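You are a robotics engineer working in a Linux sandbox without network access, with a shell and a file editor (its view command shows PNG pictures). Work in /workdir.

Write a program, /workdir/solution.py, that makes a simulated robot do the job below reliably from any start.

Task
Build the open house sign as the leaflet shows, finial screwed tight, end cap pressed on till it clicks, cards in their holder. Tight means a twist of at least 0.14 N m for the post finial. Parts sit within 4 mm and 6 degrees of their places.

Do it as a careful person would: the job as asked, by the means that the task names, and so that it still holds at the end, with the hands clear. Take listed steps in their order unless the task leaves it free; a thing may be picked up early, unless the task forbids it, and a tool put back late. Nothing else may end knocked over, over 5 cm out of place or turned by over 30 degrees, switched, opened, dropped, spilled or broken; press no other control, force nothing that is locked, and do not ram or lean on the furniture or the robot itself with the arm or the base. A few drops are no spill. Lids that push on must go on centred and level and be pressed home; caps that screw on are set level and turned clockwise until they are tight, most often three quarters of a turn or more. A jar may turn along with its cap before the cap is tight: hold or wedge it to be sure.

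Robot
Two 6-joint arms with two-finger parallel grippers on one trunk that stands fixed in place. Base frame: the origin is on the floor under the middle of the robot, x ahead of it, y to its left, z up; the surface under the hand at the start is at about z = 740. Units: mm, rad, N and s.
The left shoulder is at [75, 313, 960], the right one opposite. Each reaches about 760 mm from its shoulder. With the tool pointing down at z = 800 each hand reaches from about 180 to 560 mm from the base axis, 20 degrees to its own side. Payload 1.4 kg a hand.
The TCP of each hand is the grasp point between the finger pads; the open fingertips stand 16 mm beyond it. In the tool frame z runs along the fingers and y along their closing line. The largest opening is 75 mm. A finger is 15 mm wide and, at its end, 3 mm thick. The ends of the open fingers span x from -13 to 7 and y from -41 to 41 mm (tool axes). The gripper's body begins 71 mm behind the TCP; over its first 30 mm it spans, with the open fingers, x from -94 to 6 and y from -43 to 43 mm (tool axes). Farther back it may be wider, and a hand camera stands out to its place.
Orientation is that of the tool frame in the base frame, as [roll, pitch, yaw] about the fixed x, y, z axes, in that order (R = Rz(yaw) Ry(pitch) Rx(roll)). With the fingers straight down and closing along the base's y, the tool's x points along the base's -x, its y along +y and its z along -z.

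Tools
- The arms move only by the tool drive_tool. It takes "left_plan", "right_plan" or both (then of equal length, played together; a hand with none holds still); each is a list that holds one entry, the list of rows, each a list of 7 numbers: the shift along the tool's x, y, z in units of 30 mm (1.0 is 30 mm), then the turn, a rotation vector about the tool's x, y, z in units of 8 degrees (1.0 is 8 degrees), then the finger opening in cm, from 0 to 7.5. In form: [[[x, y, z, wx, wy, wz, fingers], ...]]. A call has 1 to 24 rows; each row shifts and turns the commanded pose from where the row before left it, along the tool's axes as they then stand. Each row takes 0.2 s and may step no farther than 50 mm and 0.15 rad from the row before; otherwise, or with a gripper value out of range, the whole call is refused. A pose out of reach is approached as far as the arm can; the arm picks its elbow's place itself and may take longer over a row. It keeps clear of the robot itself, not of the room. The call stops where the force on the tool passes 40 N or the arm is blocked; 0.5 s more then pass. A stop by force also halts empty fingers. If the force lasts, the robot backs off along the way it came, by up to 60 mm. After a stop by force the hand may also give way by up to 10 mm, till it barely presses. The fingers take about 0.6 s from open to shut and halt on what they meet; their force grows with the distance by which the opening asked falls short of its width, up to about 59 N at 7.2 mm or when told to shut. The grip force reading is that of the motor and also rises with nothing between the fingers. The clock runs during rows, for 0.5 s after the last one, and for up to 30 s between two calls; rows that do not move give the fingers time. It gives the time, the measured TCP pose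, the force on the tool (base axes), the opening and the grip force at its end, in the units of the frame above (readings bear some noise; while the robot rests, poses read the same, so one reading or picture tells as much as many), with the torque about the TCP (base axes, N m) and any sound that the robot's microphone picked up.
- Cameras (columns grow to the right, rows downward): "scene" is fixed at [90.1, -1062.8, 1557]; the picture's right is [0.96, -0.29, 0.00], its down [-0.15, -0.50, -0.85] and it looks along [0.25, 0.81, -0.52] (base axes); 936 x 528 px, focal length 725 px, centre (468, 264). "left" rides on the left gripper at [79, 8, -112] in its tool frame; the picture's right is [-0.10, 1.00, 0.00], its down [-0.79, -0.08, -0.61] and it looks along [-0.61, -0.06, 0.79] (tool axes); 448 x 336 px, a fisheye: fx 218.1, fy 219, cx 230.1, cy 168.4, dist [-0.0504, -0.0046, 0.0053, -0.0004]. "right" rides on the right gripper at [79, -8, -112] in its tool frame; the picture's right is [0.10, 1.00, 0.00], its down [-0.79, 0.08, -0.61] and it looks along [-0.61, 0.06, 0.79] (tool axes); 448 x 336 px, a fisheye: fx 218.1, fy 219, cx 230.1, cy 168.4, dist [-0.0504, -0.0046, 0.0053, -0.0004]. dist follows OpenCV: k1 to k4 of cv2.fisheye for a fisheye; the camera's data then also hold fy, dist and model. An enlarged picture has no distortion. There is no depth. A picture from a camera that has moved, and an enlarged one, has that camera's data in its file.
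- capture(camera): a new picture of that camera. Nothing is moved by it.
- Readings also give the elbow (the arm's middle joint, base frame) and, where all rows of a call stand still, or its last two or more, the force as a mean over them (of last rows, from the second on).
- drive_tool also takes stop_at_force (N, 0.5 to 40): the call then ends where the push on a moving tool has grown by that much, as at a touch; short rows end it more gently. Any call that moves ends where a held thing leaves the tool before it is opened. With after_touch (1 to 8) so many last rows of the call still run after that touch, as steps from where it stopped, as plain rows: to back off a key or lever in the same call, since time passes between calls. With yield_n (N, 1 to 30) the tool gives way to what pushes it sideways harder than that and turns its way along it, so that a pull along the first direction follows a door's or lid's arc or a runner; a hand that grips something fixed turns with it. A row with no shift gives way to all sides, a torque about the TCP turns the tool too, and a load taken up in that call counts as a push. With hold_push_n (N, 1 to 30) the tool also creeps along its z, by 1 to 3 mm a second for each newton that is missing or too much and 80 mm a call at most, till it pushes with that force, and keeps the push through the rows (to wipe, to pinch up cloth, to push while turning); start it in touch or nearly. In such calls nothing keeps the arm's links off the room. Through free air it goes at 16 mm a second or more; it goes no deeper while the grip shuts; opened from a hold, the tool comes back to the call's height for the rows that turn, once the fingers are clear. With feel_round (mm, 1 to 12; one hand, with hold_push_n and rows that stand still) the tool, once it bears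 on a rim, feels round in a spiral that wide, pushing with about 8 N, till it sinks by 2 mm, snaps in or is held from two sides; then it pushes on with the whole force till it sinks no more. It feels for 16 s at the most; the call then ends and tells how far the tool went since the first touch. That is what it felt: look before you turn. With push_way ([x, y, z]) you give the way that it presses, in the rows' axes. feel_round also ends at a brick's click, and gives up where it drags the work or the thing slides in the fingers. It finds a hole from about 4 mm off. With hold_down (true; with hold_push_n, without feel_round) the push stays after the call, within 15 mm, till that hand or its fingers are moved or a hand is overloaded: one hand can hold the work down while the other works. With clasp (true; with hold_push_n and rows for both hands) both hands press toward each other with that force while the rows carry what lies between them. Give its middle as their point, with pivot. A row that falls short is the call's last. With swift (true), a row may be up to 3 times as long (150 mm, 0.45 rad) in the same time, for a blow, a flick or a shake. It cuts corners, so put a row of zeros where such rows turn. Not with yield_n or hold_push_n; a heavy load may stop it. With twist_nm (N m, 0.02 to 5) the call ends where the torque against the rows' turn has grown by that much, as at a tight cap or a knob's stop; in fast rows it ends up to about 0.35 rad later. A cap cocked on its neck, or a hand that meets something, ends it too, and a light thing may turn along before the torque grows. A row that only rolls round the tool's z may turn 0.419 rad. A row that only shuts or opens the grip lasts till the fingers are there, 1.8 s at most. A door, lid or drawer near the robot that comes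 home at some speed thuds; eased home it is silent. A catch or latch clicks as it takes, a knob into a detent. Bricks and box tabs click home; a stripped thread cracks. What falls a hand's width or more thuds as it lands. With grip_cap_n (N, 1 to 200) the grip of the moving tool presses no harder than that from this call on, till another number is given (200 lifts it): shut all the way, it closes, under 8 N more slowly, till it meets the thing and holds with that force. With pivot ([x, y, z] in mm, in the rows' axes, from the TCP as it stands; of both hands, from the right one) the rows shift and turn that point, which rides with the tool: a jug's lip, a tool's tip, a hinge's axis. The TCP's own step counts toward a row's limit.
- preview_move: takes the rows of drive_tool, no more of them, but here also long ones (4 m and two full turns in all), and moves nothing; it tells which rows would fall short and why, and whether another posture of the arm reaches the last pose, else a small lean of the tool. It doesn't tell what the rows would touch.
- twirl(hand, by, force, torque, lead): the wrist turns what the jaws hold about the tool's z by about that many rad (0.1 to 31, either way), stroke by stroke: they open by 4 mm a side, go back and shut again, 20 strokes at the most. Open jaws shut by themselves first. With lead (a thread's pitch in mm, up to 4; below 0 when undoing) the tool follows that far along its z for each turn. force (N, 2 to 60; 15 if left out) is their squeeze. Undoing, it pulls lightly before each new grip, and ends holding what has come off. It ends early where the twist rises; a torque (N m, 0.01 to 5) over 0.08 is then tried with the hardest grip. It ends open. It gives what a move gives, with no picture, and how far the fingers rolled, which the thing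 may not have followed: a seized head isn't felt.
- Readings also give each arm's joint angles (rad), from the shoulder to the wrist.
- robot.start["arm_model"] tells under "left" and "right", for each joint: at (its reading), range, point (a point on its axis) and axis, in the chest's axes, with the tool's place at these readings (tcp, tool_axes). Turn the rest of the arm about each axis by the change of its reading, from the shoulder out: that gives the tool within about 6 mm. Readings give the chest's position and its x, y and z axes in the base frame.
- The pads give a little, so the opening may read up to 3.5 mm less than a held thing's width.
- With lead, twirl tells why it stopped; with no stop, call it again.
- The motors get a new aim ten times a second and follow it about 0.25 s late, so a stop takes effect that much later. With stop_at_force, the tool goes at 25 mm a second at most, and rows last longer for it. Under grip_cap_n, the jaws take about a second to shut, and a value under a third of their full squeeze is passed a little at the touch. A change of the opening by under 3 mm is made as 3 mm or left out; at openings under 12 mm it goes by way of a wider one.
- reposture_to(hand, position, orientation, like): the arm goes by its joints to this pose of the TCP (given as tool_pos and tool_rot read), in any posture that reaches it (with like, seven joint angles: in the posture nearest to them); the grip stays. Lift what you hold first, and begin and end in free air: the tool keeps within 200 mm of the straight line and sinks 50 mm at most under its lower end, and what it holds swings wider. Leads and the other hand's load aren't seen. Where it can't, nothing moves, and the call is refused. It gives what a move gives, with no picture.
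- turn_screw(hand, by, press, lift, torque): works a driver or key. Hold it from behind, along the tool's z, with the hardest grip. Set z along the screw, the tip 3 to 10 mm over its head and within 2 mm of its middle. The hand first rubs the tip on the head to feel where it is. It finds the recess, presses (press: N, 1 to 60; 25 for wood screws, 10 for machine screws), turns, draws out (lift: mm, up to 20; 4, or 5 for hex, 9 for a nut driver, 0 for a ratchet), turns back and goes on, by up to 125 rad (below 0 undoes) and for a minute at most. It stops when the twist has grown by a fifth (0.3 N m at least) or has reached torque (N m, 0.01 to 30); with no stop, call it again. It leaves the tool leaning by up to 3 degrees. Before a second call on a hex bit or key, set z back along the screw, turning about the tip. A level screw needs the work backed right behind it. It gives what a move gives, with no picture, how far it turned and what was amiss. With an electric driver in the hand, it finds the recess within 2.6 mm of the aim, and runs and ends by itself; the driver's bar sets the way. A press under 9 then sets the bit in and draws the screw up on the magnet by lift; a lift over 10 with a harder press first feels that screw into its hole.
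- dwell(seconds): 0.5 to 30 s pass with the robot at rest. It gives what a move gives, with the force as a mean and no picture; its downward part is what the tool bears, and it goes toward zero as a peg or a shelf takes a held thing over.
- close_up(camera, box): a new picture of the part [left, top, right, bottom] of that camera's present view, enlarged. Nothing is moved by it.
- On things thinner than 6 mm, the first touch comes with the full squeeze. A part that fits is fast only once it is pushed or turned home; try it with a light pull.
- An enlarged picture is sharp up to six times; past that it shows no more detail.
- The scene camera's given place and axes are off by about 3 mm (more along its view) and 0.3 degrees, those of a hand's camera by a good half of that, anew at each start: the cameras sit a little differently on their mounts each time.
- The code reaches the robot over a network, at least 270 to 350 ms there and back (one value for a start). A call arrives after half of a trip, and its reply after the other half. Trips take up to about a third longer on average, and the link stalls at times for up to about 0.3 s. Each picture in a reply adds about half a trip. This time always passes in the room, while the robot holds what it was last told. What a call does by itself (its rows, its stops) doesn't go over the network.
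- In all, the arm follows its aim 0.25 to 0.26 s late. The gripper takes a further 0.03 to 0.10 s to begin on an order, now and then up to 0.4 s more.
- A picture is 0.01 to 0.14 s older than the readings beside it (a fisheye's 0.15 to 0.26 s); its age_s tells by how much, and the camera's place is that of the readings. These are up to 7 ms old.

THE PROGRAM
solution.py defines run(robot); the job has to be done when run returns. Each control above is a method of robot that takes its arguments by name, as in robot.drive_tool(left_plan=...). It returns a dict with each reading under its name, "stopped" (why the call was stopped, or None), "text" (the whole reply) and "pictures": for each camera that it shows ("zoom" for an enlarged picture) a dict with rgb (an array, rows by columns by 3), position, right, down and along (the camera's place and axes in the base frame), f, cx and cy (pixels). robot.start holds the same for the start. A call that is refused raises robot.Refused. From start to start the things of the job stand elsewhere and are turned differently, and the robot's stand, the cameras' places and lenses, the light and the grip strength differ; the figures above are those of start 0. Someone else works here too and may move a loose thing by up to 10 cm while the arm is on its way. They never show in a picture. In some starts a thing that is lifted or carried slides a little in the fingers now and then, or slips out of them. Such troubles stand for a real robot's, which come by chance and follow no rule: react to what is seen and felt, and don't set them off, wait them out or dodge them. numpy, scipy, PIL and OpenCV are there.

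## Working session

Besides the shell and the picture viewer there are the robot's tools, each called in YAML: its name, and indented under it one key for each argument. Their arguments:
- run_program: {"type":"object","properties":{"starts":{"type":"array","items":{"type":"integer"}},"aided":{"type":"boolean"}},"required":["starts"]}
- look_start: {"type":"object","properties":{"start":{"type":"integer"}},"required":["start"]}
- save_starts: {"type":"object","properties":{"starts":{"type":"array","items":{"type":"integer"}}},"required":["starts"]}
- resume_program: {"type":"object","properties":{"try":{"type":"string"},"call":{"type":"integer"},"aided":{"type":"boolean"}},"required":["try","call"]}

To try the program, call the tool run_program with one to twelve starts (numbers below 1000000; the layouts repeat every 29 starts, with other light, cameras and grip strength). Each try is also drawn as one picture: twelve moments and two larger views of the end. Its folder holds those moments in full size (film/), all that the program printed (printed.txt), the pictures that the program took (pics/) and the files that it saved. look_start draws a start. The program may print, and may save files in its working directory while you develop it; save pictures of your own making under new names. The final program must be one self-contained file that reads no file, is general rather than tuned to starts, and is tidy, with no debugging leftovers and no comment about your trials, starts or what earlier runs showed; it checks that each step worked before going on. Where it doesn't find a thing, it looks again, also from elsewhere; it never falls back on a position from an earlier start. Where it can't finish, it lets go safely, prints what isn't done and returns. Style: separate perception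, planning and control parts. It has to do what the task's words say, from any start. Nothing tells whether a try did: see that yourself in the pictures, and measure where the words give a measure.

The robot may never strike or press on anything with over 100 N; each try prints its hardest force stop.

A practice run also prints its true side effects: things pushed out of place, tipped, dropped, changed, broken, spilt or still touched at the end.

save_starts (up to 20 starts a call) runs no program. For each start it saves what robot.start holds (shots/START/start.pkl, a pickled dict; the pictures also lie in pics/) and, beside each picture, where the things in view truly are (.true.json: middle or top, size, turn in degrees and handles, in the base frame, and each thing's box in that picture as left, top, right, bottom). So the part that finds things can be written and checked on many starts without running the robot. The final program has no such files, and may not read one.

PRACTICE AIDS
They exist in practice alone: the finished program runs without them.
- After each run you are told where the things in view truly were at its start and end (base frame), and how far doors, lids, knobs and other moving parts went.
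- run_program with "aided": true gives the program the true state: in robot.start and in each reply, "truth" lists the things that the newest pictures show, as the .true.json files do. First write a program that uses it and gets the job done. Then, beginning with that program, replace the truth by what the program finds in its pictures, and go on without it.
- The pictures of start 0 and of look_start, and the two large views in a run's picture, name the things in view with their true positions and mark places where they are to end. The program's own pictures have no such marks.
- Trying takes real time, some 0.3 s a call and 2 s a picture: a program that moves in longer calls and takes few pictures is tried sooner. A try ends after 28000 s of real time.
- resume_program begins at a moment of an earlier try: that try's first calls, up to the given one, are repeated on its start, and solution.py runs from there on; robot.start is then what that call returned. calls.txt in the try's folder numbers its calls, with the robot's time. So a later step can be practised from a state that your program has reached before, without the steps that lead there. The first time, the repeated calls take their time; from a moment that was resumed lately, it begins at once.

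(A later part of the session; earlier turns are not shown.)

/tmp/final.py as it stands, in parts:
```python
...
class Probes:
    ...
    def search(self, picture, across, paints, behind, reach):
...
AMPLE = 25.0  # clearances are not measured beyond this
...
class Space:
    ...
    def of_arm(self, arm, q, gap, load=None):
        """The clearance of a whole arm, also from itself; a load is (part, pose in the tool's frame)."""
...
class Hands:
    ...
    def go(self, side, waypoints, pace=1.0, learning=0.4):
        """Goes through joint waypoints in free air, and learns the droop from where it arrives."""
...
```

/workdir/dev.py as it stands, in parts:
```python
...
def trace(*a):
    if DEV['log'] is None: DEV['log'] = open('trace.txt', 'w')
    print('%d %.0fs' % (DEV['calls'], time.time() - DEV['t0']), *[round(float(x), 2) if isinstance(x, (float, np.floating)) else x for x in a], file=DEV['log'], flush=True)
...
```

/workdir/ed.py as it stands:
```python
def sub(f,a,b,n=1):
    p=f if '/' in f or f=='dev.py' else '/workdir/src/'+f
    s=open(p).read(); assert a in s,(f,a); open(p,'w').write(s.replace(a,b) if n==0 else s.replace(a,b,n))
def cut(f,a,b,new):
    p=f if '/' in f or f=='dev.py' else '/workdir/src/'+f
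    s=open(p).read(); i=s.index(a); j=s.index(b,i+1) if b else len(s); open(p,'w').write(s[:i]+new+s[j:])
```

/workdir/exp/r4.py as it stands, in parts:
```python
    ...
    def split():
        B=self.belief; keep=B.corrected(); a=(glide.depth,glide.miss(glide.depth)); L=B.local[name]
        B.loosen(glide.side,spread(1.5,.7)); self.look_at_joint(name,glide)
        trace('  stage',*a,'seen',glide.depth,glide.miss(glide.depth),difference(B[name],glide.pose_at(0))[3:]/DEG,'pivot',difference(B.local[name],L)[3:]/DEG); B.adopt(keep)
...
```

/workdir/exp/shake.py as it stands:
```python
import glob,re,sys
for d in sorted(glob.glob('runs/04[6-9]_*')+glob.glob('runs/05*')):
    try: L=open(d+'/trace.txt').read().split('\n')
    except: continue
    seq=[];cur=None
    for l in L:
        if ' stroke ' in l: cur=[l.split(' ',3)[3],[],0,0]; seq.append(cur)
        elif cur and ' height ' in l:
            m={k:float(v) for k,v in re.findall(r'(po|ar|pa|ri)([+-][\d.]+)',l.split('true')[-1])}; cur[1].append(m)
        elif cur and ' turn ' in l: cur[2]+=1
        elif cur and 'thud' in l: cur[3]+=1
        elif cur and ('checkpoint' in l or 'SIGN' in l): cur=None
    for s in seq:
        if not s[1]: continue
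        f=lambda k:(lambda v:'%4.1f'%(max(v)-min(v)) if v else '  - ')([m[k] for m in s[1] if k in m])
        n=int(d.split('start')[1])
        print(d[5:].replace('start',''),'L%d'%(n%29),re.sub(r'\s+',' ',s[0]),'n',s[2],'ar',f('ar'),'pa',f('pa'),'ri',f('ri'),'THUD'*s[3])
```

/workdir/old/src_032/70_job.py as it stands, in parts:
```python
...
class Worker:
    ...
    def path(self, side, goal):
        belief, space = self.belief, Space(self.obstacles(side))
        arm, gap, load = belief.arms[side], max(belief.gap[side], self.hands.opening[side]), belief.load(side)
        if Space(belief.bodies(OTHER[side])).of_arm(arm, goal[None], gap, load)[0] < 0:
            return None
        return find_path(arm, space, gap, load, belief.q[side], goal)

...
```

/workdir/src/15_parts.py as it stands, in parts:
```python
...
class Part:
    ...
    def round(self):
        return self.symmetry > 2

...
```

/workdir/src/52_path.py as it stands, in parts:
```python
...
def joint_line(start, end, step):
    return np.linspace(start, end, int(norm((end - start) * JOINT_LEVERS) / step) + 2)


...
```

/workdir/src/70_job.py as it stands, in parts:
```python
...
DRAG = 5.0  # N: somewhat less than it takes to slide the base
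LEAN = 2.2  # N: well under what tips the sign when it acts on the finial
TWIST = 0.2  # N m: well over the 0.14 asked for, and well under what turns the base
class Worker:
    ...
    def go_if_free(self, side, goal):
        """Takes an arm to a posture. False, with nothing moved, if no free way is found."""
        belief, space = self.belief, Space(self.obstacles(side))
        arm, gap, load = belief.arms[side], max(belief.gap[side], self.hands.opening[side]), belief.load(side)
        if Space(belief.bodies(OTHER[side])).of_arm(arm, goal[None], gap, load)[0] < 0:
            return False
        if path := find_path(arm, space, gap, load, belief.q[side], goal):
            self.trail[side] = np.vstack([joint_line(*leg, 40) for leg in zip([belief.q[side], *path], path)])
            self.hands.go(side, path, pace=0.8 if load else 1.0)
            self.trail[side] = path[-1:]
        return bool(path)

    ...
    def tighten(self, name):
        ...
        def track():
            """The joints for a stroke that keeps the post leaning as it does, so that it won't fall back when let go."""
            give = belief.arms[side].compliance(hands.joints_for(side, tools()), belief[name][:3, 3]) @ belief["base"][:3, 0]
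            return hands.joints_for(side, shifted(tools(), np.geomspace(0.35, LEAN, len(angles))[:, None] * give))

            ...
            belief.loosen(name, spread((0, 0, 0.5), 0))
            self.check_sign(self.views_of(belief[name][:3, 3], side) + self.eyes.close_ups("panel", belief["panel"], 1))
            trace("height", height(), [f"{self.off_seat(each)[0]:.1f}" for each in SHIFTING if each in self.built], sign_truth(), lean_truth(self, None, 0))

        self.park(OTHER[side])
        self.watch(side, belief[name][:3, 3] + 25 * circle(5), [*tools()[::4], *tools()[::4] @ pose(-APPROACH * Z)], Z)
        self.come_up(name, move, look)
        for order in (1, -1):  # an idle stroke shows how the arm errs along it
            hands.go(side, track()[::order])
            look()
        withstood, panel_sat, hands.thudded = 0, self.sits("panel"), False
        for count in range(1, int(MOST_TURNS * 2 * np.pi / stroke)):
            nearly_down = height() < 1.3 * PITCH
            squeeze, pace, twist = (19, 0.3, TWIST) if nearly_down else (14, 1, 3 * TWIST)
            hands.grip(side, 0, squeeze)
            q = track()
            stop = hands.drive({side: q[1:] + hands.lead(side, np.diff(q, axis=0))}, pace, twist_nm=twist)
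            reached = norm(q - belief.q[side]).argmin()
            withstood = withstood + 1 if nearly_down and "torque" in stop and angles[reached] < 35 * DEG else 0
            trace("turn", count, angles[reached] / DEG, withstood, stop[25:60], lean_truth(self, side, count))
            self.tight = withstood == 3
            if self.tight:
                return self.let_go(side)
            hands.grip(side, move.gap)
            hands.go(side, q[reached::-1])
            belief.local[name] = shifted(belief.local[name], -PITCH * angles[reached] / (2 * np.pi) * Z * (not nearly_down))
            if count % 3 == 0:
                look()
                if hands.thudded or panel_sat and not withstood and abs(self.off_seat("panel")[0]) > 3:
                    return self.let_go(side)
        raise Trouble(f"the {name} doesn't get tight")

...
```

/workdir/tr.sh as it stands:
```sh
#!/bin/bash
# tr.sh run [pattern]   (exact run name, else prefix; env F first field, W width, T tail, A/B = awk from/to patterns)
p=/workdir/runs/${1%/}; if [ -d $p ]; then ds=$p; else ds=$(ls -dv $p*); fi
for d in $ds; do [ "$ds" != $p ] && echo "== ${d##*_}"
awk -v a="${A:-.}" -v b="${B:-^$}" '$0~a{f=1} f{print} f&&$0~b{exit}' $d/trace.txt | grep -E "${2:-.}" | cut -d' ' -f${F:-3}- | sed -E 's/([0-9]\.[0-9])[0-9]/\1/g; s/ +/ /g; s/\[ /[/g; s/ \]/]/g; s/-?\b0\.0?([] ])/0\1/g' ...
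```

run_program:
  starts: [212,213,214,215,216,217,218,219,220,221,222,223]
  aided: true

```text
start 212: the program ran to its end; ended at 2101 s after 1378 calls; force stops 0; side effects: none; picture: runs/056_start212/film.png
truly, at the start (base frame, mm): sign post middle [387.0, 138.0, 754.0], turned -96.0 degrees; sign arm middle [393.0, -191.0, 754.0], turned -81.0 degrees; brass locking peg middle [451.0, -114.0, 760.0], turned -161.0 degrees; hanging sign panel middle [616.0, 225.0, 806.0], turned -89.0 degrees; rider strip middle [573.0, 250.0, 764.0], turned -89.0 degrees; card holder middle [697.0, 48.0, 754.0], turned -122.0 degrees; sales card pack middle [468.0, 87.0, 765.0], turned 73.0 degrees; arm end cap middle [680.0, -139.0, 749.0], turned 170.0 degrees; post finial middle [476.0, -239.0, 755.0], turned -162.0 degrees; sign base middle [570.0, -25.0, 768.0], turned -90.0 degrees; sign parts rack middle [574.0, 224.0, 749.0], turned -89.0 degrees
truly, at the end (base frame, mm): sign post middle [582.0, 57.0, 858.0], turned 85.0 degrees; sign arm middle [574.0, -29.0, 908.0], turned 85.0 degrees; brass locking peg middle [584.0, 80.0, 919.0], turned 28.0 degrees; hanging sign panel middle [572.0, -44.0, 863.0], turned -95.0 degrees; rider strip middle [572.0, -47.0, 929.0], turned -96.0 degrees; card holder middle [517.0, 39.0, 771.0], turned 85.0 degrees; sales card pack middle [516.0, 40.0, 786.0], turned 85.0 degrees; arm end cap middle [561.0, -153.0, 904.0], turned -1.0 degrees; post finial middle [582.0, 56.0, 973.0], turned -120.0 degrees

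start 213: the program ran to its end; ended at 1820 s after 1148 calls; force stops 0; side effects: none; picture: runs/056_start213/film.png
truly, at the start (base frame, mm): sign post middle [309.0, 113.0, 754.0], turned -84.0 degrees; sign arm middle [287.0, -129.0, 754.0], turned -62.0 degrees; brass locking peg middle [534.0, 163.0, 760.0], turned 63.0 degrees; hanging sign panel middle [473.0, 172.0, 806.0], turned -83.0 degrees; rider strip middle [428.0, 193.0, 764.0], turned -83.0 degrees; card holder middle [608.0, -280.0, 754.0], turned 97.0 degrees; sales card pack middle [552.0, 308.0, 765.0], turned 148.0 degrees; arm end cap middle [413.0, -376.0, 749.0], turned 137.0 degrees; post finial middle [607.0, -69.0, 755.0], turned -8.0 degrees; sign parts rack middle [432.0, 167.0, 749.0], turned -83.0 degrees; sign base middle [470.0, -75.0, 768.0], turned -90.0 degrees
truly, at the end (base frame, mm): sign post middle [495.0, 8.0, 858.0], turned 90.0 degrees; sign arm middle [494.0, -78.0, 908.0], turned 89.0 degrees; brass locking peg middle [496.0, 31.0, 919.0], turned 55.0 degrees; hanging sign panel middle [493.0, -94.0, 863.0], turned -90.0 degrees; rider strip middle [494.0, -94.0, 929.0], turned -91.0 degrees; card holder middle [431.0, -16.0, 771.0], turned -90.0 degrees; sales card pack middle [432.0, -17.0, 786.0], turned 90.0 degrees; arm end cap middle [492.0, -203.0, 904.0], turned -8.0 degrees; post finial middle [495.0, 7.0, 973.0], turned -119.0 degrees
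At the arm: the arm has slid in the hand.
At the arm: the arm has slid in the hand.

start 214: the program ran to its end; ended at 1789 s after 1158 calls; force stops 0; side effects: none; picture: runs/056_start214/film.png
truly, at the start (base frame, mm): sign post middle [315.0, 91.0, 754.0], turned -82.0 degrees; sign arm middle [407.0, -109.0, 754.0], turned -99.0 degrees; brass locking peg middle [618.0, 272.0, 760.0], turned 75.0 degrees; hanging sign panel middle [550.0, 301.0, 806.0], turned -83.0 degrees; rider strip middle [506.0, 322.0, 764.0], turned -83.0 degrees; card holder middle [617.0, -326.0, 754.0], turned 92.0 degrees; sales card pack middle [542.0, 207.0, 765.0], turned -178.0 degrees; arm end cap middle [536.0, -415.0, 749.0], turned 96.0 degrees; post finial middle [619.0, -187.0, 755.0], turned -1.0 degrees; sign parts rack middle [509.0, 296.0, 749.0], turned -83.0 degrees; sign base middle [520.0, 25.0, 768.0], turned -90.0 degrees
truly, at the end (base frame, mm): sign post middle [547.0, 110.0, 858.0], turned 89.0 degrees; sign arm middle [545.0, 22.0, 907.0], turned 89.0 degrees; brass locking peg middle [548.0, 131.0, 919.0], turned -57.0 degrees; hanging sign panel middle [544.0, 8.0, 863.0], turned -91.0 degrees; rider strip middle [544.0, 4.0, 929.0], turned -92.0 degrees; card holder middle [484.0, 87.0, 771.0], turned -91.0 degrees; sales card pack middle [484.0, 87.0, 786.0], turned 89.0 degrees; arm end cap middle [541.0, -103.0, 903.0], turned -1.0 degrees; post finial middle [547.0, 109.0, 974.0], turned 180.0 degrees

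start 215: the program ran to its end; ended at 1545 s after 987 calls; force stops 0; side effects: none; picture: runs/056_start215/film.png
truly, at the start (base frame, mm): sign post middle [246.0, 60.0, 754.0], turned -90.0 degrees; sign arm middle [377.0, -198.0, 754.0], turned -91.0 degrees; brass locking peg middle [342.0, 227.0, 760.0], turned -164.0 degrees; hanging sign panel middle [616.0, 179.0, 806.0], turned -103.0 degrees; rider strip middle [581.0, 214.0, 764.0], turned -103.0 degrees; card holder middle [549.0, -297.0, 754.0], turned -113.0 degrees; sales card pack middle [449.0, 231.0, 765.0], turned -73.0 degrees; arm end cap middle [246.0, -290.0, 749.0], turned -5.0 degrees; post finial middle [488.0, -407.0, 755.0], turned -91.0 degrees; sign base middle [470.0, -75.0, 768.0], turned -90.0 degrees; sign parts rack middle [575.0, 188.0, 749.0], turned -103.0 degrees
truly, at the end (base frame, mm): sign post middle [495.0, 9.0, 858.0], turned -90.0 degrees; sign arm middle [495.0, -77.0, 908.0], turned 93.0 degrees; brass locking peg middle [495.0, 32.0, 919.0], turned 12.0 degrees; hanging sign panel middle [495.0, -94.0, 863.0], turned -90.0 degrees; rider strip middle [495.0, -95.0, 929.0], turned -90.0 degrees; card holder middle [431.0, -15.0, 771.0], turned -90.0 degrees; sales card pack middle [432.0, -14.0, 786.0], turned -90.0 degrees; arm end cap middle [494.0, -202.0, 904.0], turned 179.0 degrees; post finial middle [495.0, 8.0, 973.0], turned -155.0 degrees

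start 216: the program ran to its end; ended at 2041 s after 1270 calls; force stops 0; side effects: none; picture: runs/056_start216/film.png
truly, at the start (base frame, mm): sign post middle [325.0, -69.0, 754.0], turned -100.0 degrees; sign arm middle [390.0, -427.0, 754.0], turned -89.0 degrees; brass locking peg middle [386.0, -174.0, 760.0], turned 23.0 degrees; hanging sign panel middle [544.0, 104.0, 806.0], turned -73.0 degrees; rider strip middle [496.0, 116.0, 764.0], turned -73.0 degrees; card holder middle [661.0, -282.0, 754.0], turned 116.0 degrees; sales card pack middle [696.0, 20.0, 765.0], turned 43.0 degrees; arm end cap middle [525.0, -394.0, 749.0], turned -81.0 degrees; post finial middle [286.0, -324.0, 755.0], turned -150.0 degrees; sign base middle [520.0, -225.0, 768.0], turned -90.0 degrees; sign parts rack middle [504.0, 91.0, 749.0], turned -73.0 degrees
truly, at the end (base frame, mm): sign post middle [508.0, -141.0, 858.0], turned -92.0 degrees; sign arm middle [503.0, -227.0, 908.0], turned 87.0 degrees; brass locking peg middle [510.0, -118.0, 919.0], turned -169.0 degrees; hanging sign panel middle [502.0, -241.0, 863.0], turned -94.0 degrees; rider strip middle [502.0, -246.0, 929.0], turned -93.0 degrees; card holder middle [444.0, -163.0, 771.0], turned 88.0 degrees; sales card pack middle [443.0, -163.0, 786.0], turned -92.0 degrees; arm end cap middle [496.0, -352.0, 904.0], turned 177.0 degrees; post finial middle [508.0, -142.0, 973.0], turned -179.0 degrees
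truly, parts that move: back door lever turns from 0 (shut) to 40 (open) degrees: -0 at the start, -0 to -0 on the way, -0 at the end
At the post: the post has slipped out of the hand.
At the base: the sign isn't where it was.
At the cards: the cards has turned too far in the hand.

start 217: the program ran to its end; ended at 1668 s after 1070 calls; force stops 0; side effects: none; picture: runs/056_start217/film.png
truly, at the start (base frame, mm): sign post middle [363.0, 108.0, 754.0], turned -108.0 degrees; sign arm middle [423.0, -159.0, 754.0], turned -87.0 degrees; brass locking peg middle [636.0, 212.0, 760.0], turned -9.0 degrees; hanging sign panel middle [579.0, 222.0, 806.0], turned -90.0 degrees; rider strip middle [537.0, 248.0, 764.0], turned -90.0 degrees; card holder middle [628.0, -276.0, 754.0], turned -147.0 degrees; sales card pack middle [333.0, 292.0, 765.0], turned -150.0 degrees; arm end cap middle [353.0, -265.0, 749.0], turned -63.0 degrees; post finial middle [506.0, -349.0, 755.0], turned -86.0 degrees; sign parts rack middle [537.0, 222.0, 749.0], turned -90.0 degrees; sign base middle [520.0, -25.0, 768.0], turned -90.0 degrees
truly, at the end (base frame, mm): sign post middle [546.0, 59.0, 858.0], turned 90.0 degrees; sign arm middle [544.0, -27.0, 908.0], turned 90.0 degrees; brass locking peg middle [546.0, 82.0, 919.0], turned -129.0 degrees; hanging sign panel middle [543.0, -41.0, 863.0], turned -91.0 degrees; rider strip middle [543.0, -45.0, 929.0], turned -91.0 degrees; card holder middle [482.0, 36.0, 771.0], turned -90.0 degrees; sales card pack middle [482.0, 36.0, 786.0], turned -90.0 degrees; arm end cap middle [541.0, -152.0, 904.0], turned 145.0 degrees; post finial middle [546.0, 58.0, 973.0], turned -161.0 degrees
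At the cap: the cap doesn't click.

start 218: the program ran to its end; ended at 1468 s after 919 calls; force stops 0; side effects: none; picture: runs/056_start218/film.png
truly, at the start (base frame, mm): sign post middle [281.0, 187.0, 754.0], turned -95.0 degrees; sign arm middle [340.0, -146.0, 754.0], turned -95.0 degrees; brass locking peg middle [406.0, 198.0, 760.0], turned -159.0 degrees; hanging sign panel middle [598.0, 309.0, 806.0], turned -110.0 degrees; rider strip middle [567.0, 348.0, 764.0], turned -110.0 degrees; card holder middle [421.0, -336.0, 754.0], turned -170.0 degrees; sales card pack middle [355.0, 435.0, 765.0], turned -31.0 degrees; arm end cap middle [513.0, -216.0, 749.0], turned -72.0 degrees; post finial middle [582.0, -268.0, 755.0], turned 122.0 degrees; sign parts rack middle [558.0, 324.0, 749.0], turned -110.0 degrees; sign base middle [470.0, 25.0, 768.0], turned -90.0 degrees
truly, at the end (base frame, mm): sign post middle [495.0, 109.0, 858.0], turned 90.0 degrees; sign arm middle [493.0, 22.0, 907.0], turned 90.0 degrees; brass locking peg middle [495.0, 131.0, 919.0], turned -57.0 degrees; hanging sign panel middle [493.0, 8.0, 863.0], turned -90.0 degrees; rider strip middle [493.0, 6.0, 929.0], turned -91.0 degrees; card holder middle [431.0, 85.0, 771.0], turned -90.0 degrees; sales card pack middle [431.0, 86.0, 786.0], turned 90.0 degrees; arm end cap middle [491.0, -103.0, 904.0], turned 179.0 degrees; post finial middle [495.0, 108.0, 974.0], turned 178.0 degrees

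start 219: the program ran to its end; ended at 1968 s after 1265 calls; force stops 0; side effects: none; picture: runs/056_start219/film.png
truly, at the start (base frame, mm): sign post middle [382.0, 73.0, 754.0], turned -99.0 degrees; sign arm middle [322.0, -207.0, 754.0], turned -74.0 degrees; brass locking peg middle [435.0, 275.0, 760.0], turned -133.0 degrees; hanging sign panel middle [603.0, 224.0, 806.0], turned -88.0 degrees; rider strip middle [560.0, 248.0, 764.0], turned -88.0 degrees; card holder middle [712.0, -56.0, 754.0], turned 141.0 degrees; sales card pack middle [464.0, 137.0, 765.0], turned 98.0 degrees; arm end cap middle [563.0, -286.0, 749.0], turned 9.0 degrees; post finial middle [466.0, -344.0, 755.0], turned -70.0 degrees
truly, at the end (base frame, mm): sign post middle [517.0, 5.0, 858.0], turned 82.0 degrees; sign arm middle [503.0, -81.0, 907.0], turned 81.0 degrees; brass locking peg middle [520.0, 27.0, 919.0], turned -109.0 degrees; hanging sign panel middle [500.0, -96.0, 863.0], turned -99.0 degrees; rider strip middle [500.0, -100.0, 929.0], turned -99.0 degrees; card holder middle [450.0, -9.0, 771.0], turned 82.0 degrees; sales card pack middle [450.0, -10.0, 786.0], turned 82.0 degrees; arm end cap middle [483.0, -205.0, 903.0], turned 168.0 degrees; post finial middle [517.0, 4.0, 973.0], turned 145.0 degrees

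start 220: the program ran to its end; ended at 1766 s after 1165 calls; force stops 0; side effects: none; picture: runs/056_start220/film.png
truly, at the start (base frame, mm): sign post middle [250.0, 20.0, 754.0], turned -79.0 degrees; sign arm middle [336.0, -200.0, 754.0], turned -78.0 degrees; brass locking peg middle [386.0, 213.0, 760.0], turned -108.0 degrees; hanging sign panel middle [564.0, 251.0, 806.0], turned -112.0 degrees; rider strip middle [535.0, 291.0, 764.0], turned -112.0 degrees; card holder middle [557.0, -361.0, 754.0], turned -36.0 degrees; sales card pack middle [492.0, 307.0, 769.0], turned -112.0 degrees; post finial middle [513.0, -263.0, 755.0], turned -98.0 degrees; sign parts rack middle [525.0, 267.0, 749.0], turned -112.0 degrees; sign base middle [470.0, -25.0, 768.0], turned -90.0 degrees
truly, at the end (base frame, mm): sign post middle [495.0, 59.0, 858.0], turned -90.0 degrees; sign arm middle [493.0, -29.0, 907.0], turned 90.0 degrees; brass locking peg middle [496.0, 81.0, 919.0], turned -125.0 degrees; hanging sign panel middle [493.0, -42.0, 863.0], turned -91.0 degrees; rider strip middle [493.0, -48.0, 929.0], turned -91.0 degrees; card holder middle [431.0, 35.0, 771.0], turned 90.0 degrees; sales card pack middle [431.0, 36.0, 786.0], turned 90.0 degrees; arm end cap middle [491.0, -154.0, 903.0], turned -1.0 degrees; post finial middle [495.0, 58.0, 974.0], turned 110.0 degrees
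At the arm: the arm isn't where it should lie.

start 221: the program ran to its end; ended at 1616 s after 1032 calls; force stops 0; side effects: none; picture: runs/056_start221/film.png
truly, at the start (base frame, mm): sign post middle [393.0, -63.0, 754.0], turned -136.0 degrees; sign arm middle [234.0, -149.0, 754.0], turned -139.0 degrees; brass locking peg middle [417.0, 98.0, 760.0], turned -94.0 degrees; hanging sign panel middle [645.0, 20.0, 806.0], turned -168.0 degrees; rider strip middle [662.0, 66.0, 764.0], turned -168.0 degrees; card holder middle [264.0, -388.0, 754.0], turned -142.0 degrees; sales card pack middle [686.0, -103.0, 765.0], turned 36.0 degrees; arm end cap middle [254.0, -297.0, 749.0], turned 135.0 degrees; post finial middle [448.0, -322.0, 755.0], turned 1.0 degrees; sign base middle [421.0, -173.0, 768.0], turned -135.0 degrees; sign leaflet middle [447.0, -536.0, 873.0], turned -138.0 degrees
truly, at the end (base frame, mm): sign post middle [438.0, -106.0, 858.0], turned -116.0 degrees; sign arm middle [398.0, -185.0, 907.0], turned 64.0 degrees; brass locking peg middle [448.0, -87.0, 919.0], turned 176.0 degrees; hanging sign panel middle [391.0, -199.0, 863.0], turned -117.0 degrees; rider strip middle [390.0, -201.0, 929.0], turned -117.0 degrees; card holder middle [370.0, -100.0, 771.0], turned -116.0 degrees; sales card pack middle [370.0, -99.0, 786.0], turned 65.0 degrees; arm end cap middle [342.0, -296.0, 903.0], turned 157.0 degrees; post finial middle [438.0, -107.0, 973.0], turned 174.0 degrees; sign leaflet middle [447.0, -536.0, 873.0], turned -138.0 degrees

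start 222: the program ran to its end; ended at 1725 s after 1047 calls; force stops 0; side effects: none; picture: runs/056_start222/film.png
truly, at the start (base frame, mm): sign post middle [361.0, 27.0, 754.0], turned -90.0 degrees; sign arm middle [378.0, -223.0, 754.0], turned -86.0 degrees; brass locking peg middle [625.0, 23.0, 760.0], turned 174.0 degrees; hanging sign panel middle [536.0, 116.0, 806.0], turned -94.0 degrees; rider strip middle [496.0, 144.0, 764.0], turned -94.0 degrees; card holder middle [545.0, -406.0, 754.0], turned -9.0 degrees; sales card pack middle [683.0, -59.0, 765.0], turned -50.0 degrees; arm end cap middle [599.0, -487.0, 749.0], turned 51.0 degrees; post finial middle [313.0, -276.0, 755.0], turned 157.0 degrees; sign parts rack middle [494.0, 118.0, 749.0], turned -94.0 degrees; sign base middle [520.0, -175.0, 768.0], turned -90.0 degrees
truly, at the end (base frame, mm): sign post middle [520.0, -100.0, 858.0], turned -102.0 degrees; sign arm middle [500.0, -184.0, 908.0], turned 80.0 degrees; brass locking peg middle [525.0, -77.0, 919.0], turned -161.0 degrees; hanging sign panel middle [497.0, -198.0, 863.0], turned -104.0 degrees; rider strip middle [496.0, -201.0, 929.0], turned -103.0 degrees; card holder middle [453.0, -110.0, 771.0], turned 78.0 degrees; sales card pack middle [453.0, -111.0, 786.0], turned -102.0 degrees; arm end cap middle [472.0, -306.0, 904.0], turned -13.0 degrees; post finial middle [520.0, -102.0, 973.0], turned 101.0 degrees

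start 223: the program ran to its end; ended at 1346 s after 879 calls; force stops 0; side effects: none; picture: runs/056_start223/film.png
truly, at the start (base frame, mm): sign post middle [304.0, 153.0, 754.0], turned -70.0 degrees; sign arm middle [294.0, -144.0, 754.0], turned -70.0 degrees; brass locking peg middle [291.0, 323.0, 760.0], turned 160.0 degrees; hanging sign panel middle [479.0, 304.0, 806.0], turned -91.0 degrees; rider strip middle [437.0, 330.0, 764.0], turned -91.0 degrees; card holder middle [476.0, -232.0, 754.0], turned -107.0 degrees; sales card pack middle [614.0, 243.0, 765.0], turned 109.0 degrees; arm end cap middle [414.0, -227.0, 749.0], turned -109.0 degrees; post finial middle [508.0, -340.0, 755.0], turned 93.0 degrees; sign parts rack middle [437.0, 304.0, 749.0], turned -91.0 degrees; sign base middle [470.0, 25.0, 768.0], turned -90.0 degrees
truly, at the end (base frame, mm): sign post middle [495.0, 109.0, 858.0], turned 90.0 degrees; sign arm middle [494.0, 21.0, 907.0], turned 90.0 degrees; brass locking peg middle [495.0, 130.0, 919.0], turned -11.0 degrees; hanging sign panel middle [494.0, 6.0, 863.0], turned -91.0 degrees; rider strip middle [494.0, 3.0, 929.0], turned -91.0 degrees; card holder middle [430.0, 85.0, 771.0], turned -90.0 degrees; sales card pack middle [430.0, 86.0, 786.0], turned 90.0 degrees; arm end cap middle [493.0, -104.0, 903.0], turned 179.0 degrees; post finial middle [495.0, 108.0, 974.0], turned 174.0 degrees; sign parts rack middle [437.0, 304.0, 749.0], turned -91.0 degrees
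```

```bash
cd /workdir; W=250 ./tr.sh 056 END; sed -i "s#glob.glob('runs/04\[6-9\]_\*')+glob.glob('runs/05\*')#glob.glob('runs/%s*'%sys.argv[1])#" exp/shake.py; python3 exp/shake.py 056; for s in 212 214 218 220 223; do echo == $s; grep -E " (turn|height) " runs/056_start$s/trace.txt | grep LEAN | head -16 | sed -E 's/^[0-9]+ [0-9]+s //; s/ +/ /g; s/\[[^]]*\] true//' | cut -c1-110; done
```

```text
== start212
END undone [] true po+0.5 ar+1.4 pa-0.1 ri+1.6z929
== start213
END undone [] true po+1.0 ar+1.0 pa+0.8 ri-0.5z929
== start214
END undone [] true po+0.6 ar+3.0 pa-1.2 ri+1.5z929
== start215
END undone [] true po+1.0 ar+1.0 pa+1.8 ri+1.5z929
== start216
END undone [] true po+1.1 ar+1.1 pa-1.2 ri+2.5z929
== start217
END undone [] true po+1.0 ar+1.0 pa-1.2 ri+1.5z929
== start218
END undone [] true po+1.0 ar+2.0 pa-1.2 ri-0.5z929
== start219
END undone [] true po+1.6 ar+2.1 pa+0.1 ri+2.7z929
== start220
END undone [] true po+1.0 ar+3.0 pa-2.2 ri+2.5z929
== start221
END undone [] true po+0.7 ar+3.5 pa+0.5 ri+1.4z929
== start222
END undone [] true po+1.0 ar+1.3 pa-0.9 ri+1.0z929
== start223
END undone [] true po+1.0 ar+3.0 pa-0.2 ri+1.5z929
056_212 L9 left 4.27 100.0 [-0.98 -0. -0.17 9. ] n 28 ar  1.2 pa  1.1 ri  1.1 
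056_213 L10 left 4.28 100.0 [-0.94 -0. -0.34 9. ] n 28 ar  2.0 pa  1.0 ri  1.0 
056_214 L11 left 4.29 110.0 [-0.87 -0. -0.5 9. ] n 3 ar  3.0 pa  5.0 ri  0.0 
056_214 L11 left 4.39 110.0 [-0.87 -0. -0.5 9. ] n 19 ar  0.0 pa  1.0 ri  1.0 
056_215 L12 left 4.29 100.0 [-0.94 -0. -0.34 9. ] n 30 ar  1.0 pa  1.0 ri  2.0 
056_216 L13 left 4.36 100.0 [-1. 0. 0. 9.] n 27 ar  1.1 pa  2.0 ri  2.0 
056_217 L14 left 4.29 100.0 [-0.94 -0. -0.34 9. ] n 27 ar  1.0 pa  0.0 ri  1.0 
056_218 L15 left 4.02 120.0 [-0.87 -0. -0.5 9. ] n 18 ar  1.0 pa  1.0 ri  1.0 
056_219 L16 left 4.3 100.0 [-0.94 -0. -0.34 9. ] n 28 ar  0.5 pa  1.3 ri  0.3 
056_220 L17 left 4.32 110.0 [-0.87 -0. -0.5 9. ] n 22 ar  3.0 pa  5.0 ri  3.0 
056_221 L18 left 4.51 100.0 [-0.94 -0. -0.34 9. ] n 27 ar  0.5 pa  0.9 ri  2.6 
056_222 L19 left 4.34 100.0 [-0.98 -0. -0.17 9. ] n 3 ar  0.6 pa  1.9 ri  0.9 
056_222 L19 left 4.39 100.0 [-0.98 -0. -0.17 9. ] n 24 ar  1.4 pa  1.0 ri  1.1 
056_223 L20 left 3.97 120.0 [-0.87 -0. -0.5 9. ] n 19 ar  3.0 pa  4.0 ri  2.0 
== 212
height 6.31  po+0.5 ar-0.7 pa+0.8 ri+1.5z929 LEAN [ 1.5 -0.2 11. ] 858.0
height 6.32  po+0.5 ar-0.7 pa+0.8 ri+1.5z929 LEAN [ 1.5 -0.2 11. ] 858.0
height 6.24  po+0.5 ar-0.7 pa+0.8 ri+1.5z929 LEAN [ 1.5 -0.2 11. ] 858.0
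height 6.34  po+0.6 ar-0.7 pa+0.8 ri+1.6z929 LEAN [ 1.7 -2.2 11. ] 858.0
turn 1 100.0 0 LEAN [ 1.6 -1.2 11. ] 858.0 po+0.6 ar-0.7 pa+0.8 ri+1.6z929
turn 2 100.0 0 LEAN [ 1.6 -1.2 11. ] 858.0 po+0.5 ar-0.6 pa+0.8 ri+1.6z929
turn 3 100.0 0 LEAN [ 1.6 -1.2 10. ] 858.0 po+0.5 ar-0.6 pa+0.8 ri+1.6z929
height 5.36  po+0.6 ar-0.6 pa+0.8 ri+1.6z929 LEAN [ 1.7 -2.2 10. ] 858.0
turn 4 100.0 0 LEAN [ 1.6 -1.2 10. ] 858.0 po+0.5 ar-0.5 pa+0.8 ri+1.6z929
turn 5 100.0 0 LEAN [ 1.6 -1.2 10. ] 858.0 po+0.5 ar+0.4 pa-0.1 ri+0.7z929
turn 6 100.0 0 LEAN [ 1.6 -1.2 10. ] 858.0 po+0.6 ar+0.4 pa-0.2 ri+0.6z929
height 4.57  po+0.6 ar-0.5 pa+0.8 ri+1.6z929 LEAN [ 1.7 -2.2 10. ] 858.0
turn 7 100.0 0 LEAN [ 1.6 -1.2 9. ] 858.0 po+0.6 ar+0.4 pa-0.2 ri+0.7z929
turn 8 100.0 0 LEAN [ 1.5 -0.2 9. ] 858.0 po+0.5 ar+0.4 pa-0.1 ri+1.7z929
turn 9 100.0 0 LEAN [ 1.5 -0.2 9. ] 858.0 po+0.5 ar+0.5 pa-0.2 ri+1.6z929
height 3.81  po+0.6 ar+0.5 pa-0.2 ri+1.6z929 LEAN [ 1.7 -2.2 9. ] 858.0
== 214
height 6.04  po+0.6 ar+0.0 pa-1.2 ri-0.5z929 LEAN [ 1.6 -1.5 11. ] 858.0
height 6.05  po+0.6 ar+0.0 pa-1.2 ri-0.5z929 LEAN [ 1.6 -1.5 11. ] 858.0
height 6.09  po+0.5 ar+0.0 pa-1.2 ri-0.5z929 LEAN [ 2.5 1.6 11. ] 858.0
height 6.13  po+0.6 ar+0.0 pa-1.2 ri-0.5z929 LEAN [ 2.6 -2.4 11. ] 858.0
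turn 1 110.0 0 LEAN [-0.4 -2.5 11. ] 858.0 po-0.4 ar-1.0 pa-0.2 ri-0.5z930
turn 2 110.0 0 LEAN [ 1.6 -1.5 11. ] 858.0 po+0.6 ar+3.0 pa-6.2 ri-0.5z929
turn 3 110.0 0 LEAN [ 2.6 -0.4 10. ] 858.0 po+0.6 ar+3.0 pa-6.2 ri-0.5z929
height 5.26  po+0.6 ar+3.0 pa-6.2 ri-0.5z929 LEAN [ 2.6 -2.4 10. ] 858.0
height 5.19  po+0.6 ar+3.0 pa-0.2 ri+0.5z929 LEAN [ 1.6 -0.5 10. ] 858.0
height 5.24  po+0.6 ar+3.0 pa-0.2 ri+0.5z929 LEAN [ 1.6 -0.5 10. ] 858.0
height 5.32  po+0.5 ar+3.0 pa-0.2 ri+0.5z929 LEAN [ 2.5 1.6 10. ] 858.0
height 5.26  po+0.6 ar+3.0 pa-0.2 ri+0.5z929 LEAN [ 2.6 -2.4 10. ] 858.0
turn 1 110.0 0 LEAN [ 0.6 -2.5 10. ] 858.0 po+0.6 ar+3.0 pa-1.2 ri-0.5z930
turn 2 110.0 0 LEAN [ 2.6 -1.4 10. ] 858.0 po+0.6 ar+3.0 pa-0.2 ri+1.5z929
turn 3 110.0 0 LEAN [ 1.6 -1.5 9. ] 858.0 po+0.6 ar+3.0 pa-0.2 ri+1.5z929
height 4.19  po+0.6 ar+3.0 pa-0.2 ri+1.5z929 LEAN [ 2.6 -2.4 9. ] 858.0
== 218
height 6.08  po+1.0 ar+2.0 pa-0.2 ri-0.5z929 LEAN [ 2. 1. 11.] 858.0
height 6.01  po+1.0 ar+2.0 pa-0.2 ri-0.5z929 LEAN [ 2. 1. 11.] 858.0
height 6.23  po+1.0 ar+2.0 pa-0.2 ri-0.5z929 LEAN [ 2. 2. 11.] 858.0
height 6.1  po+1.0 ar+2.0 pa-0.2 ri-0.5z929 LEAN [ 2. -1. 11.] 858.0
turn 1 120.0 0 LEAN [ 0. -2. 11.] 858.0 po+0.0 ar+2.0 pa-0.2 ri-0.5z930
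turn 2 120.0 0 LEAN [ 2. -1. 11.] 858.0 po+1.0 ar+2.0 pa+0.8 ri+0.5z929
turn 3 120.0 0 LEAN [ 2. -1. 10.] 858.0 po+1.0 ar+3.0 pa-0.2 ri-0.5z929
height 5.05  po+1.0 ar+3.0 pa-0.2 ri-0.5z929 LEAN [ 2. -2. 10.] 858.0
turn 4 120.0 0 LEAN [ 2. -2. 10.] 858.0 po+1.0 ar+3.0 pa-0.2 ri-0.5z929
turn 5 120.0 0 LEAN [ 2. -1. 10.] 858.0 po+1.0 ar+3.0 pa-0.2 ri-0.5z929
turn 6 120.0 0 LEAN [ 2. -1. 9.] 858.0 po+1.0 ar+3.0 pa-0.2 ri-0.5z929
height 4.02  po+1.0 ar+3.0 pa-0.2 ri-0.5z929 LEAN [ 2. -2. 9.] 858.0
turn 7 120.0 0 LEAN [ 2. -1. 9.] 858.0 po+1.0 ar+3.0 pa-0.2 ri-0.5z929
turn 8 120.0 0 LEAN [ 2. -2. 9.] 858.0 po+1.0 ar+3.0 pa-0.2 ri-0.5z929
turn 9 120.0 0 LEAN [ 2. -1. 8.] 858.0 po+1.0 ar+3.0 pa-0.2 ri-0.5z929
height 3.03  po+1.0 ar+3.0 pa-0.2 ri-0.5z929 LEAN [ 2. -2. 8.] 858.0
== 220
height 6.15  po+1.0 ar+0.0 pa+1.8 ri+0.5z929 LEAN [ 2. 0. 11.] 858.0
height 6.01  po+1.0 ar+0.0 pa+1.8 ri+0.5z929 LEAN [ 2. 0. 11.] 858.0
height 6.15  po+1.0 ar+0.0 pa+1.8 ri+0.5z929 LEAN [ 2. 2. 11.] 858.0
height 6.03  po+1.0 ar+0.0 pa+1.8 ri+0.5z929 LEAN [ 2. 0. 11.] 858.0
turn 1 110.0 0 LEAN [ 2. -1. 11.] 858.0 po+1.0 ar+0.0 pa+1.8 ri+0.5z929
turn 2 110.0 0 LEAN [ 0. -1. 11.] 858.0 po+0.0 ar+0.0 pa+1.8 ri+0.5z930
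turn 3 110.0 0 LEAN [ 0. -1. 10.] 858.0 po+0.0 ar+0.0 pa+1.8 ri+0.5z930
height 5.08  po+1.0 ar+2.0 pa-2.2 ri-0.5z929 LEAN [ 2. -2. 10.] 858.0
turn 4 110.0 0 LEAN [ 2. -2. 10.] 858.0 po+1.0 ar+2.0 pa-2.2 ri-1.5z929
turn 5 110.0 0 LEAN [ 2. -1. 10.] 858.0 po+1.0 ar+2.0 pa-2.2 ri-0.5z929
turn 6 110.0 0 LEAN [ 2. -1. 10.] 858.0 po+1.0 ar+2.0 pa-2.2 ri-0.5z929
height 4.2  po+1.0 ar+2.0 pa-1.2 ri-0.5z929 LEAN [ 2. -2. 10.] 858.0
turn 7 110.0 0 LEAN [ 2. -2. 9.] 858.0 po+1.0 ar+2.0 pa-2.2 ri-0.5z929
turn 8 110.0 0 LEAN [ 2. -2. 9.] 858.0 po+1.0 ar+2.0 pa-2.2 ri-0.5z929
turn 9 110.0 0 LEAN [ 2. -1. 9.] 858.0 po+1.0 ar+3.0 pa-2.2 ri-1.5z929
height 3.45  po+1.0 ar+3.0 pa-2.2 ri-1.5z929 LEAN [ 2. -2. 9.] 858.0
== 223
height 6.08  po+1.0 ar+0.0 pa-0.2 ri+1.5z929 LEAN [ 2. -1. 11.] 858.0
height 5.94  po+1.0 ar+0.0 pa-0.2 ri+1.5z929 LEAN [ 2. -1. 11.] 858.0
height 6.12  po+1.0 ar+0.0 pa-0.2 ri+1.5z929 LEAN [ 2. 2. 11.] 858.0
height 6.05  po+1.0 ar+0.0 pa-0.2 ri+2.5z929 LEAN [ 2. -2. 11.] 858.0
turn 1 120.0 0 LEAN [ 2. -2. 11.] 858.0 po+1.0 ar+0.0 pa-1.2 ri+1.5z929
turn 2 120.0 0 LEAN [ 2. -2. 11.] 858.0 po+1.0 ar+0.0 pa-0.2 ri+1.5z929
turn 3 120.0 0 LEAN [ 2. -2. 10.] 858.0 po+1.0 ar+0.0 pa-0.2 ri+1.5z929
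height 5.04  po+1.0 ar+0.0 pa-0.2 ri+2.5z929 LEAN [ 2. -2. 10.] 858.0
turn 4 120.0 0 LEAN [ 2. -1. 10.] 858.0 po+1.0 ar+0.0 pa-0.2 ri+1.5z929
turn 5 120.0 0 LEAN [ 2. -2. 10.] 858.0 po+1.0 ar+0.0 pa-0.2 ri+1.5z929
turn 6 120.0 0 LEAN [ 2. -2. 9.] 858.0 po+1.0 ar+0.0 pa-0.2 ri+1.5z929
height 3.91  po+1.0 ar+1.0 pa-1.2 ri+1.5z929 LEAN [ 2. -2. 9.] 858.0
turn 7 120.0 0 LEAN [ 1. -2. 9.] 858.0 po+0.0 ar+0.0 pa-0.2 ri+1.5z930
turn 8 120.0 0 LEAN [ 2. -1. 9.] 858.0 po+1.0 ar+1.0 pa-1.2 ri+1.5z929
turn 9 120.0 0 LEAN [ 1. -1. 8.] 858.0 po+1.0 ar+0.0 pa-0.2 ri+1.5z930
height 2.99  po+1.0 ar+1.0 pa-1.2 ri+1.5z929 LEAN [ 2. -2. 8.] 858.0
```

```bash
cd /workdir && python3 - <<'E'
import re,glob
for d in sorted(glob.glob('runs/056*')):
    out=[]
    for l in open(d+'/trace.txt'):
        if ' stroke ' in l: out.append('|'+' '.join(l.split()[5:9]))
        m=re.search(r' (turn|height) .*LEAN \[ *(\S+) +(\S+)',l)
        if m:
            x,y=round(float(m[2])),round(float(m[3])); out.append((f'({x},{y})' if m[1]=='height' else f'{x},{y}')+'*'*('z93' in l))
    print(d[-3:],' '.join(out)[:330])
E
grep -E " (steer|height|stroke|turn 1) " runs/056_start214/trace.txt | grep -A14 stroke | head -34 | cut -c1-150
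```

```text
212 |100.0 [-0.98 -0. -0.17 (2,0) (2,0) (2,0) (2,-2) 2,-1 2,-1 2,-1 (2,-2) 2,-1 2,-1 2,-1 (2,-2) 2,-1 2,0 2,0 (2,-2) 2,0 2,0 2,0 (2,-2) (2,-2) (2,-2) (2,-2) (2,-2) (2,0)
213 |100.0 [-0.94 -0. -0.34 (2,0) (2,0) (2,2) (2,0) 2,-1 2,0 2,2 (2,-1) 2,0 2,0 2,0 (2,-1) 2,0 2,0 2,0 (2,-1) 2,0 2,0 2,0 (2,-1) (2,-1) (2,-1) (2,0) (2,-1) (2,0)
214 |110.0 [-0.87 -0. -0.5 (2,-2) (2,-2) (2,2) (3,-2) 0,-2* 2,-2 3,0 (3,-2) |110.0 [-0.87 -0. -0.5 (2,0) (2,0) (2,2) (3,-2) 1,-2* 3,-1 2,-2 (3,-2) 3,-1 3,0 2,-2 (2,-2) 3,-1 3,0 2,-2 (2,-2) 2,-2 2,-2 2,-2 (2,-2) (2,-2) (2,0)
215 |100.0 [-0.94 -0. -0.34 (2,0) (2,0) (2,2) (2,-1) 2,-1 2,0 2,0 (2,-2) 2,-1 2,0 2,0 (2,-2) 2,0 2,0 2,0 (2,-2) 2,0 2,0 2,0 (2,-2) (2,-2) (2,-2) (2,-2) (2,0) (2,-2)
216 |100.0 [-1. 0. 0. (2,1) (2,1) (2,0) (2,-2) 2,-1 2,2 3,2 (2,-2) 2,1 3,2 2,2 (2,-2) 3,3 2,2 2,2 (2,-1) 2,2 2,2 3,3 (2,-1) (2,-1) (2,-1) (2,-1) (2,-1)
217 |100.0 [-0.94 -0. -0.34 (2,0) (2,0) (2,2) (2,-1) 1,-1* 1,-1 2,0 (2,-2) 2,-1 2,-1 2,-1 (2,-2) 2,-1 2,-1 2,-1 (2,-2) 2,-1 2,-1 2,-2 (2,-2) (2,-2) (2,-2) (2,-2) (2,-2)
218 |120.0 [-0.87 -0. -0.5 (2,1) (2,1) (2,2) (2,-1) 0,-2* 2,-1 2,-1 (2,-2) 2,-2 2,-1 2,-1 (2,-2) 2,-1 2,-2 2,-1 (2,-2) 2,-2 2,-1 2,-2 (2,-2) (2,-2)
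219 |100.0 [-0.94 -0. -0.34 (2,2) (2,2) (2,3) (3,-1) 2,-1* 3,-1 3,0 (3,-1) 3,1 3,0 3,1 (3,-1) 3,0 3,0 3,0 (3,-1) 3,1 3,1 3,0 (3,-1) (3,-1) (3,-1) (3,-1) (3,0) (3,1)
220 |110.0 [-0.87 -0. -0.5 (2,0) (2,0) (2,2) (2,0) 2,-1 0,-1* 0,-1* (2,-2) 2,-2 2,-1 2,-1 (2,-2) 2,-2 2,-2 2,-1 (2,-2) 2,-1 2,-1 2,0 (2,-2) (2,-2) (2,-2) (2,0)
221 |100.0 [-0.94 -0. -0.34 (2,1) (2,1) (2,1) (2,-2) -1,-1* 2,0 2,-1 (2,-2) 2,-1 1,0 2,-1 (2,-2) 2,-1 2,-1 2,-1 (2,-2) 2,-1 2,0 2,-1 (2,-2) (2,-2) (2,-2) (2,-1) (2,-2)
222 |100.0 [-0.98 -0. -0.17 (3,0) (3,0) (3,0) (2,-2) -2,-2* 2,-1 2,-2 (2,-2) |100.0 [-0.98 -0. -0.17 (3,0) (3,0) (3,2) (2,-1) 0,-2* 2,-1 2,-2 (2,-2) 2,-2 2,-1 2,-1 (2,-2) 2,-1 2,-1 2,-1 (2,-2) 2,-1 2,-1 2,-1 (2,-2) (2,-2) (2,-2) (2,-2)
223 |120.0 [-0.87 -0. -0.5 (2,-1) (2,-1) (2,2) (2,-2) 2,-2 2,-2 2,-2 (2,-2) 2,-1 2,-2 2,-2 (2,-2) 1,-2* 2,-1 1,-1* (2,-2) 2,-1 2,-2 2,-1 (2,-2) (2,-2) (2,-1)
717 1738s stroke left 4.29 110.0 [-0.87 -0.   -0.5   9.  ]
726 1753s height 6.04 ['0.1', '-0.6', '-0.3'] true po+0.6 ar+0.0 pa-1.2 ri-0.5z929 LEAN [ 1.6 -1.5 11. ] 858.0
727 1754s steer -30.0 [-1.11  0.49 -0.21] [0.27 0.08 0.13]
728 1754s steer -16 [ 0.13  0.46 -0.88] [0.31 0.37 0.2 ]
729 1755s steer -6 [0.03 1.09 1.86] [-0.11  0.    0.25]
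734 1760s height 6.05 ['0.2', '-0.3', '-0.2'] true po+0.6 ar+0.0 pa-1.2 ri-0.5z929 LEAN [ 1.6 -1.5 11. ] 858.0
735 1761s steer 0 [ 1.68 -0.42  0.34] [-0.09 -0.3   0.01]
736 1761s steer 0 [ 0.9  -0.21 -1.54] [ 0.   -0.15 -0.04]
737 1762s steer 0 [ 0.74  0.11 -1.46] [-0.   -0.14 -0.04]
743 1770s height 6.09 ['0.0', '-0.4', '-0.2'] true po+0.5 ar+0.0 pa-1.2 ri-0.5z929 LEAN [ 2.5  1.6 11. ] 858.0
749 1777s height 6.13 ['0.4', '-0.4', '-0.2'] true po+0.6 ar+0.0 pa-1.2 ri-0.5z929 LEAN [ 2.6 -2.4 11. ] 858.0
752 1787s turn 1 110.0 0  LEAN [-0.4 -2.5 11. ] 858.0 po-0.4 ar-1.0 pa-0.2 ri-0.5z930
769 1835s height 5.26 ['2.6', '-4.9', '-0.1'] true po+0.6 ar+3.0 pa-6.2 ri-0.5z929 LEAN [ 2.6 -2.4 10. ] 858.0
791 1867s steer -30.0 [-0.75  0.02  2.05] [ 0.12 -0.04  0.29]
792 1868s steer -16 [0.23 0.5  0.13] [0.09 0.05 0.39]
--
824 1914s stroke left 4.39 110.0 [-0.87 -0.   -0.5   9.  ]
833 1926s height 5.19 ['3.6', '-0.5', '-0.3'] true po+0.6 ar+3.0 pa-0.2 ri+0.5z929 LEAN [ 1.6 -0.5 10. ] 858.0
834 1927s steer -30.0 [-1.32  1.64  0.23] [0.3  0.06 0.04]
835 1928s steer -16 [-1.23  1.3   1.6 ] [0.19 0.07 0.17]
836 1928s steer -6 [0.45 0.51 0.33] [0.16 0.24 0.16]
840 1932s height 5.24 ['3.4', '-0.0', '-0.2'] true po+0.6 ar+3.0 pa-0.2 ri+0.5z929 LEAN [ 1.6 -0.5 10. ] 858.0
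841 1933s steer 0 [ 0.2   1.42 -1.26] [0.4  0.04 0.11]
842 1934s steer 0 [ 0.27  0.48 -1.05] [ 0.34 -0.03  0.01]
847 1944s height 5.32 ['3.1', '-0.3', '-0.2'] true po+0.5 ar+3.0 pa-0.2 ri+0.5z929 LEAN [ 2.5  1.6 10. ] 858.0
853 1955s height 5.26 ['3.6', '-0.4', '-0.2'] true po+0.6 ar+3.0 pa-0.2 ri+0.5z929 LEAN [ 2.6 -2.4 10. ] 858.0
856 1968s turn 1 110.0 0  LEAN [ 0.6 -2.5 10. ] 858.0 po+0.6 ar+3.0 pa-1.2 ri-0.5z930
872 2014s height 4.19 ['3.8', '-1.0', '-0.2'] true po+0.6 ar+3.0 pa-0.2 ri+1.5z929 LEAN [ 2.6 -2.4  9. ] 858.0
891 2076s height 3.39 ['3.7', '-0.9', '-0.2'] true po+0.6 ar+3.0 pa-0.2 ri+1.5z929 LEAN [ 1.6 -2.5  9. ] 858.0
910 2138s height 2.34 ['3.4', '-1.0', '-0.3'] true po+0.6 ar+3.0 pa-1.2 ri+0.5z929 LEAN [ 1.6 -2.5  8. ] 858.0
929 2206s height 1.6 ['3.4', '-1.1', '-0.3'] true po+0.6 ar+3.0 pa-1.2 ri+0.5z929 LEAN [ 1.6 -2.5  7. ] 858.0
```

```bash
cd /workdir && cat > /tmp/e.py <<'E'
import sys; sys.path.insert(0,'/workdir')
from ed import *
f='src/70_job.py'
sub(f,'''        """Takes an arm to a posture. False, with nothing moved, if no free way is found."""
''','''        """Takes an arm to a posture, slowly where the way is narrow. False, with nothing moved, if no free way is found."""
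''')
sub(f,'''            self.trail[side] = np.vstack([joint_line(*leg, 40) for leg in zip([belief.q[side], *path], path)])
            self.hands.go(side, path, pace=0.8 if load else 1.0)
''','''            legs = zip([belief.q[side], *path], path)
            trail = self.trail[side] = np.vstack([belief.q[side], *(joint_line(*leg, 40)[1:] for leg in legs)])
            paces = np.clip(space.of_arm(arm, trail, gap, load) / AMPLE, 0.3, 0.8 if load else 1.0)
            self.hands.go(side, trail[1:], np.minimum(paces[:-1], paces[1:]))
''')
sub(f,'''hands.go(side, track()[::order])''','''hands.go(side, track()[::order], STROKE_PACE)''')
sub(f,'''else (14, 1, 3 * TWIST)''','''else (14, STROKE_PACE, 3 * TWIST)''')
sub(f,'''hands.go(side, q[reached::-1])''','''hands.go(side, q[reached::-1], STROKE_PACE)''')
sub(f,'''LEAN = 2.2 ''','''STROKE_PACE = 0.5  # in a faster swing the wrist trails so far that the open fingers jog the post
LEAN = 2.2 ''')
E
python3 /tmp/e.py; grep -n "trail" src/70_job.py; ./tr.sh 056 "TROUBLE|WHERE" | cut -c1-200 | head -50
```

```text
11:MOST_BEND = 0.37  # rad: a joint that trails its aim by much more counts as blocked
13:STROKE_PACE = 0.5  # in a faster swing the wrist trails so far that the open fingers jog the post
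26:        self.trail = {side: [] for side in SIDES}  # joint angles by which a hand gets back into free air
81:            trail = self.trail[side] = np.vstack([belief.q[side], *(joint_line(*leg, 40)[1:] for leg in legs)])
82:            paces = np.clip(space.of_arm(arm, trail, gap, load) / AMPLE, 0.3, 0.8 if load else 1.0)
83:            self.hands.go(side, trail[1:], np.minimum(paces[:-1], paces[1:]))
84:            self.trail[side] = path[-1:]
91:        trail, self.trail[side] = self.trail[side], []
92:        if len(trail):
93:            for q in trail[norm(trail - self.belief.q[side]).argmin()::-1][:3]:
259:        self.trail[side] = []
278:        self.trail[side] = []
== start212
== start213
TROUBLE the arm has slid in the hand
WHERE install make_move place look_at_joint check_held
TROUBLE the arm has slid in the hand
WHERE install make_move place look_at_joint check_held
== start214
== start215
== start216
TROUBLE the post has slipped out of the hand
WHERE install make_move take look_at_held check_held
TROUBLE the sign isn't where it was
WHERE bring_near slide_base check_sign
TROUBLE the cards has turned too far in the hand
WHERE install make_move place
== start217
TROUBLE the cap doesn't click
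WHERE install make_move place seat press_on
== start218
== start219
== start220
TROUBLE the arm isn't where it should lie
WHERE install make_move take come_up check_lying
== start221
== start222
== start223
```

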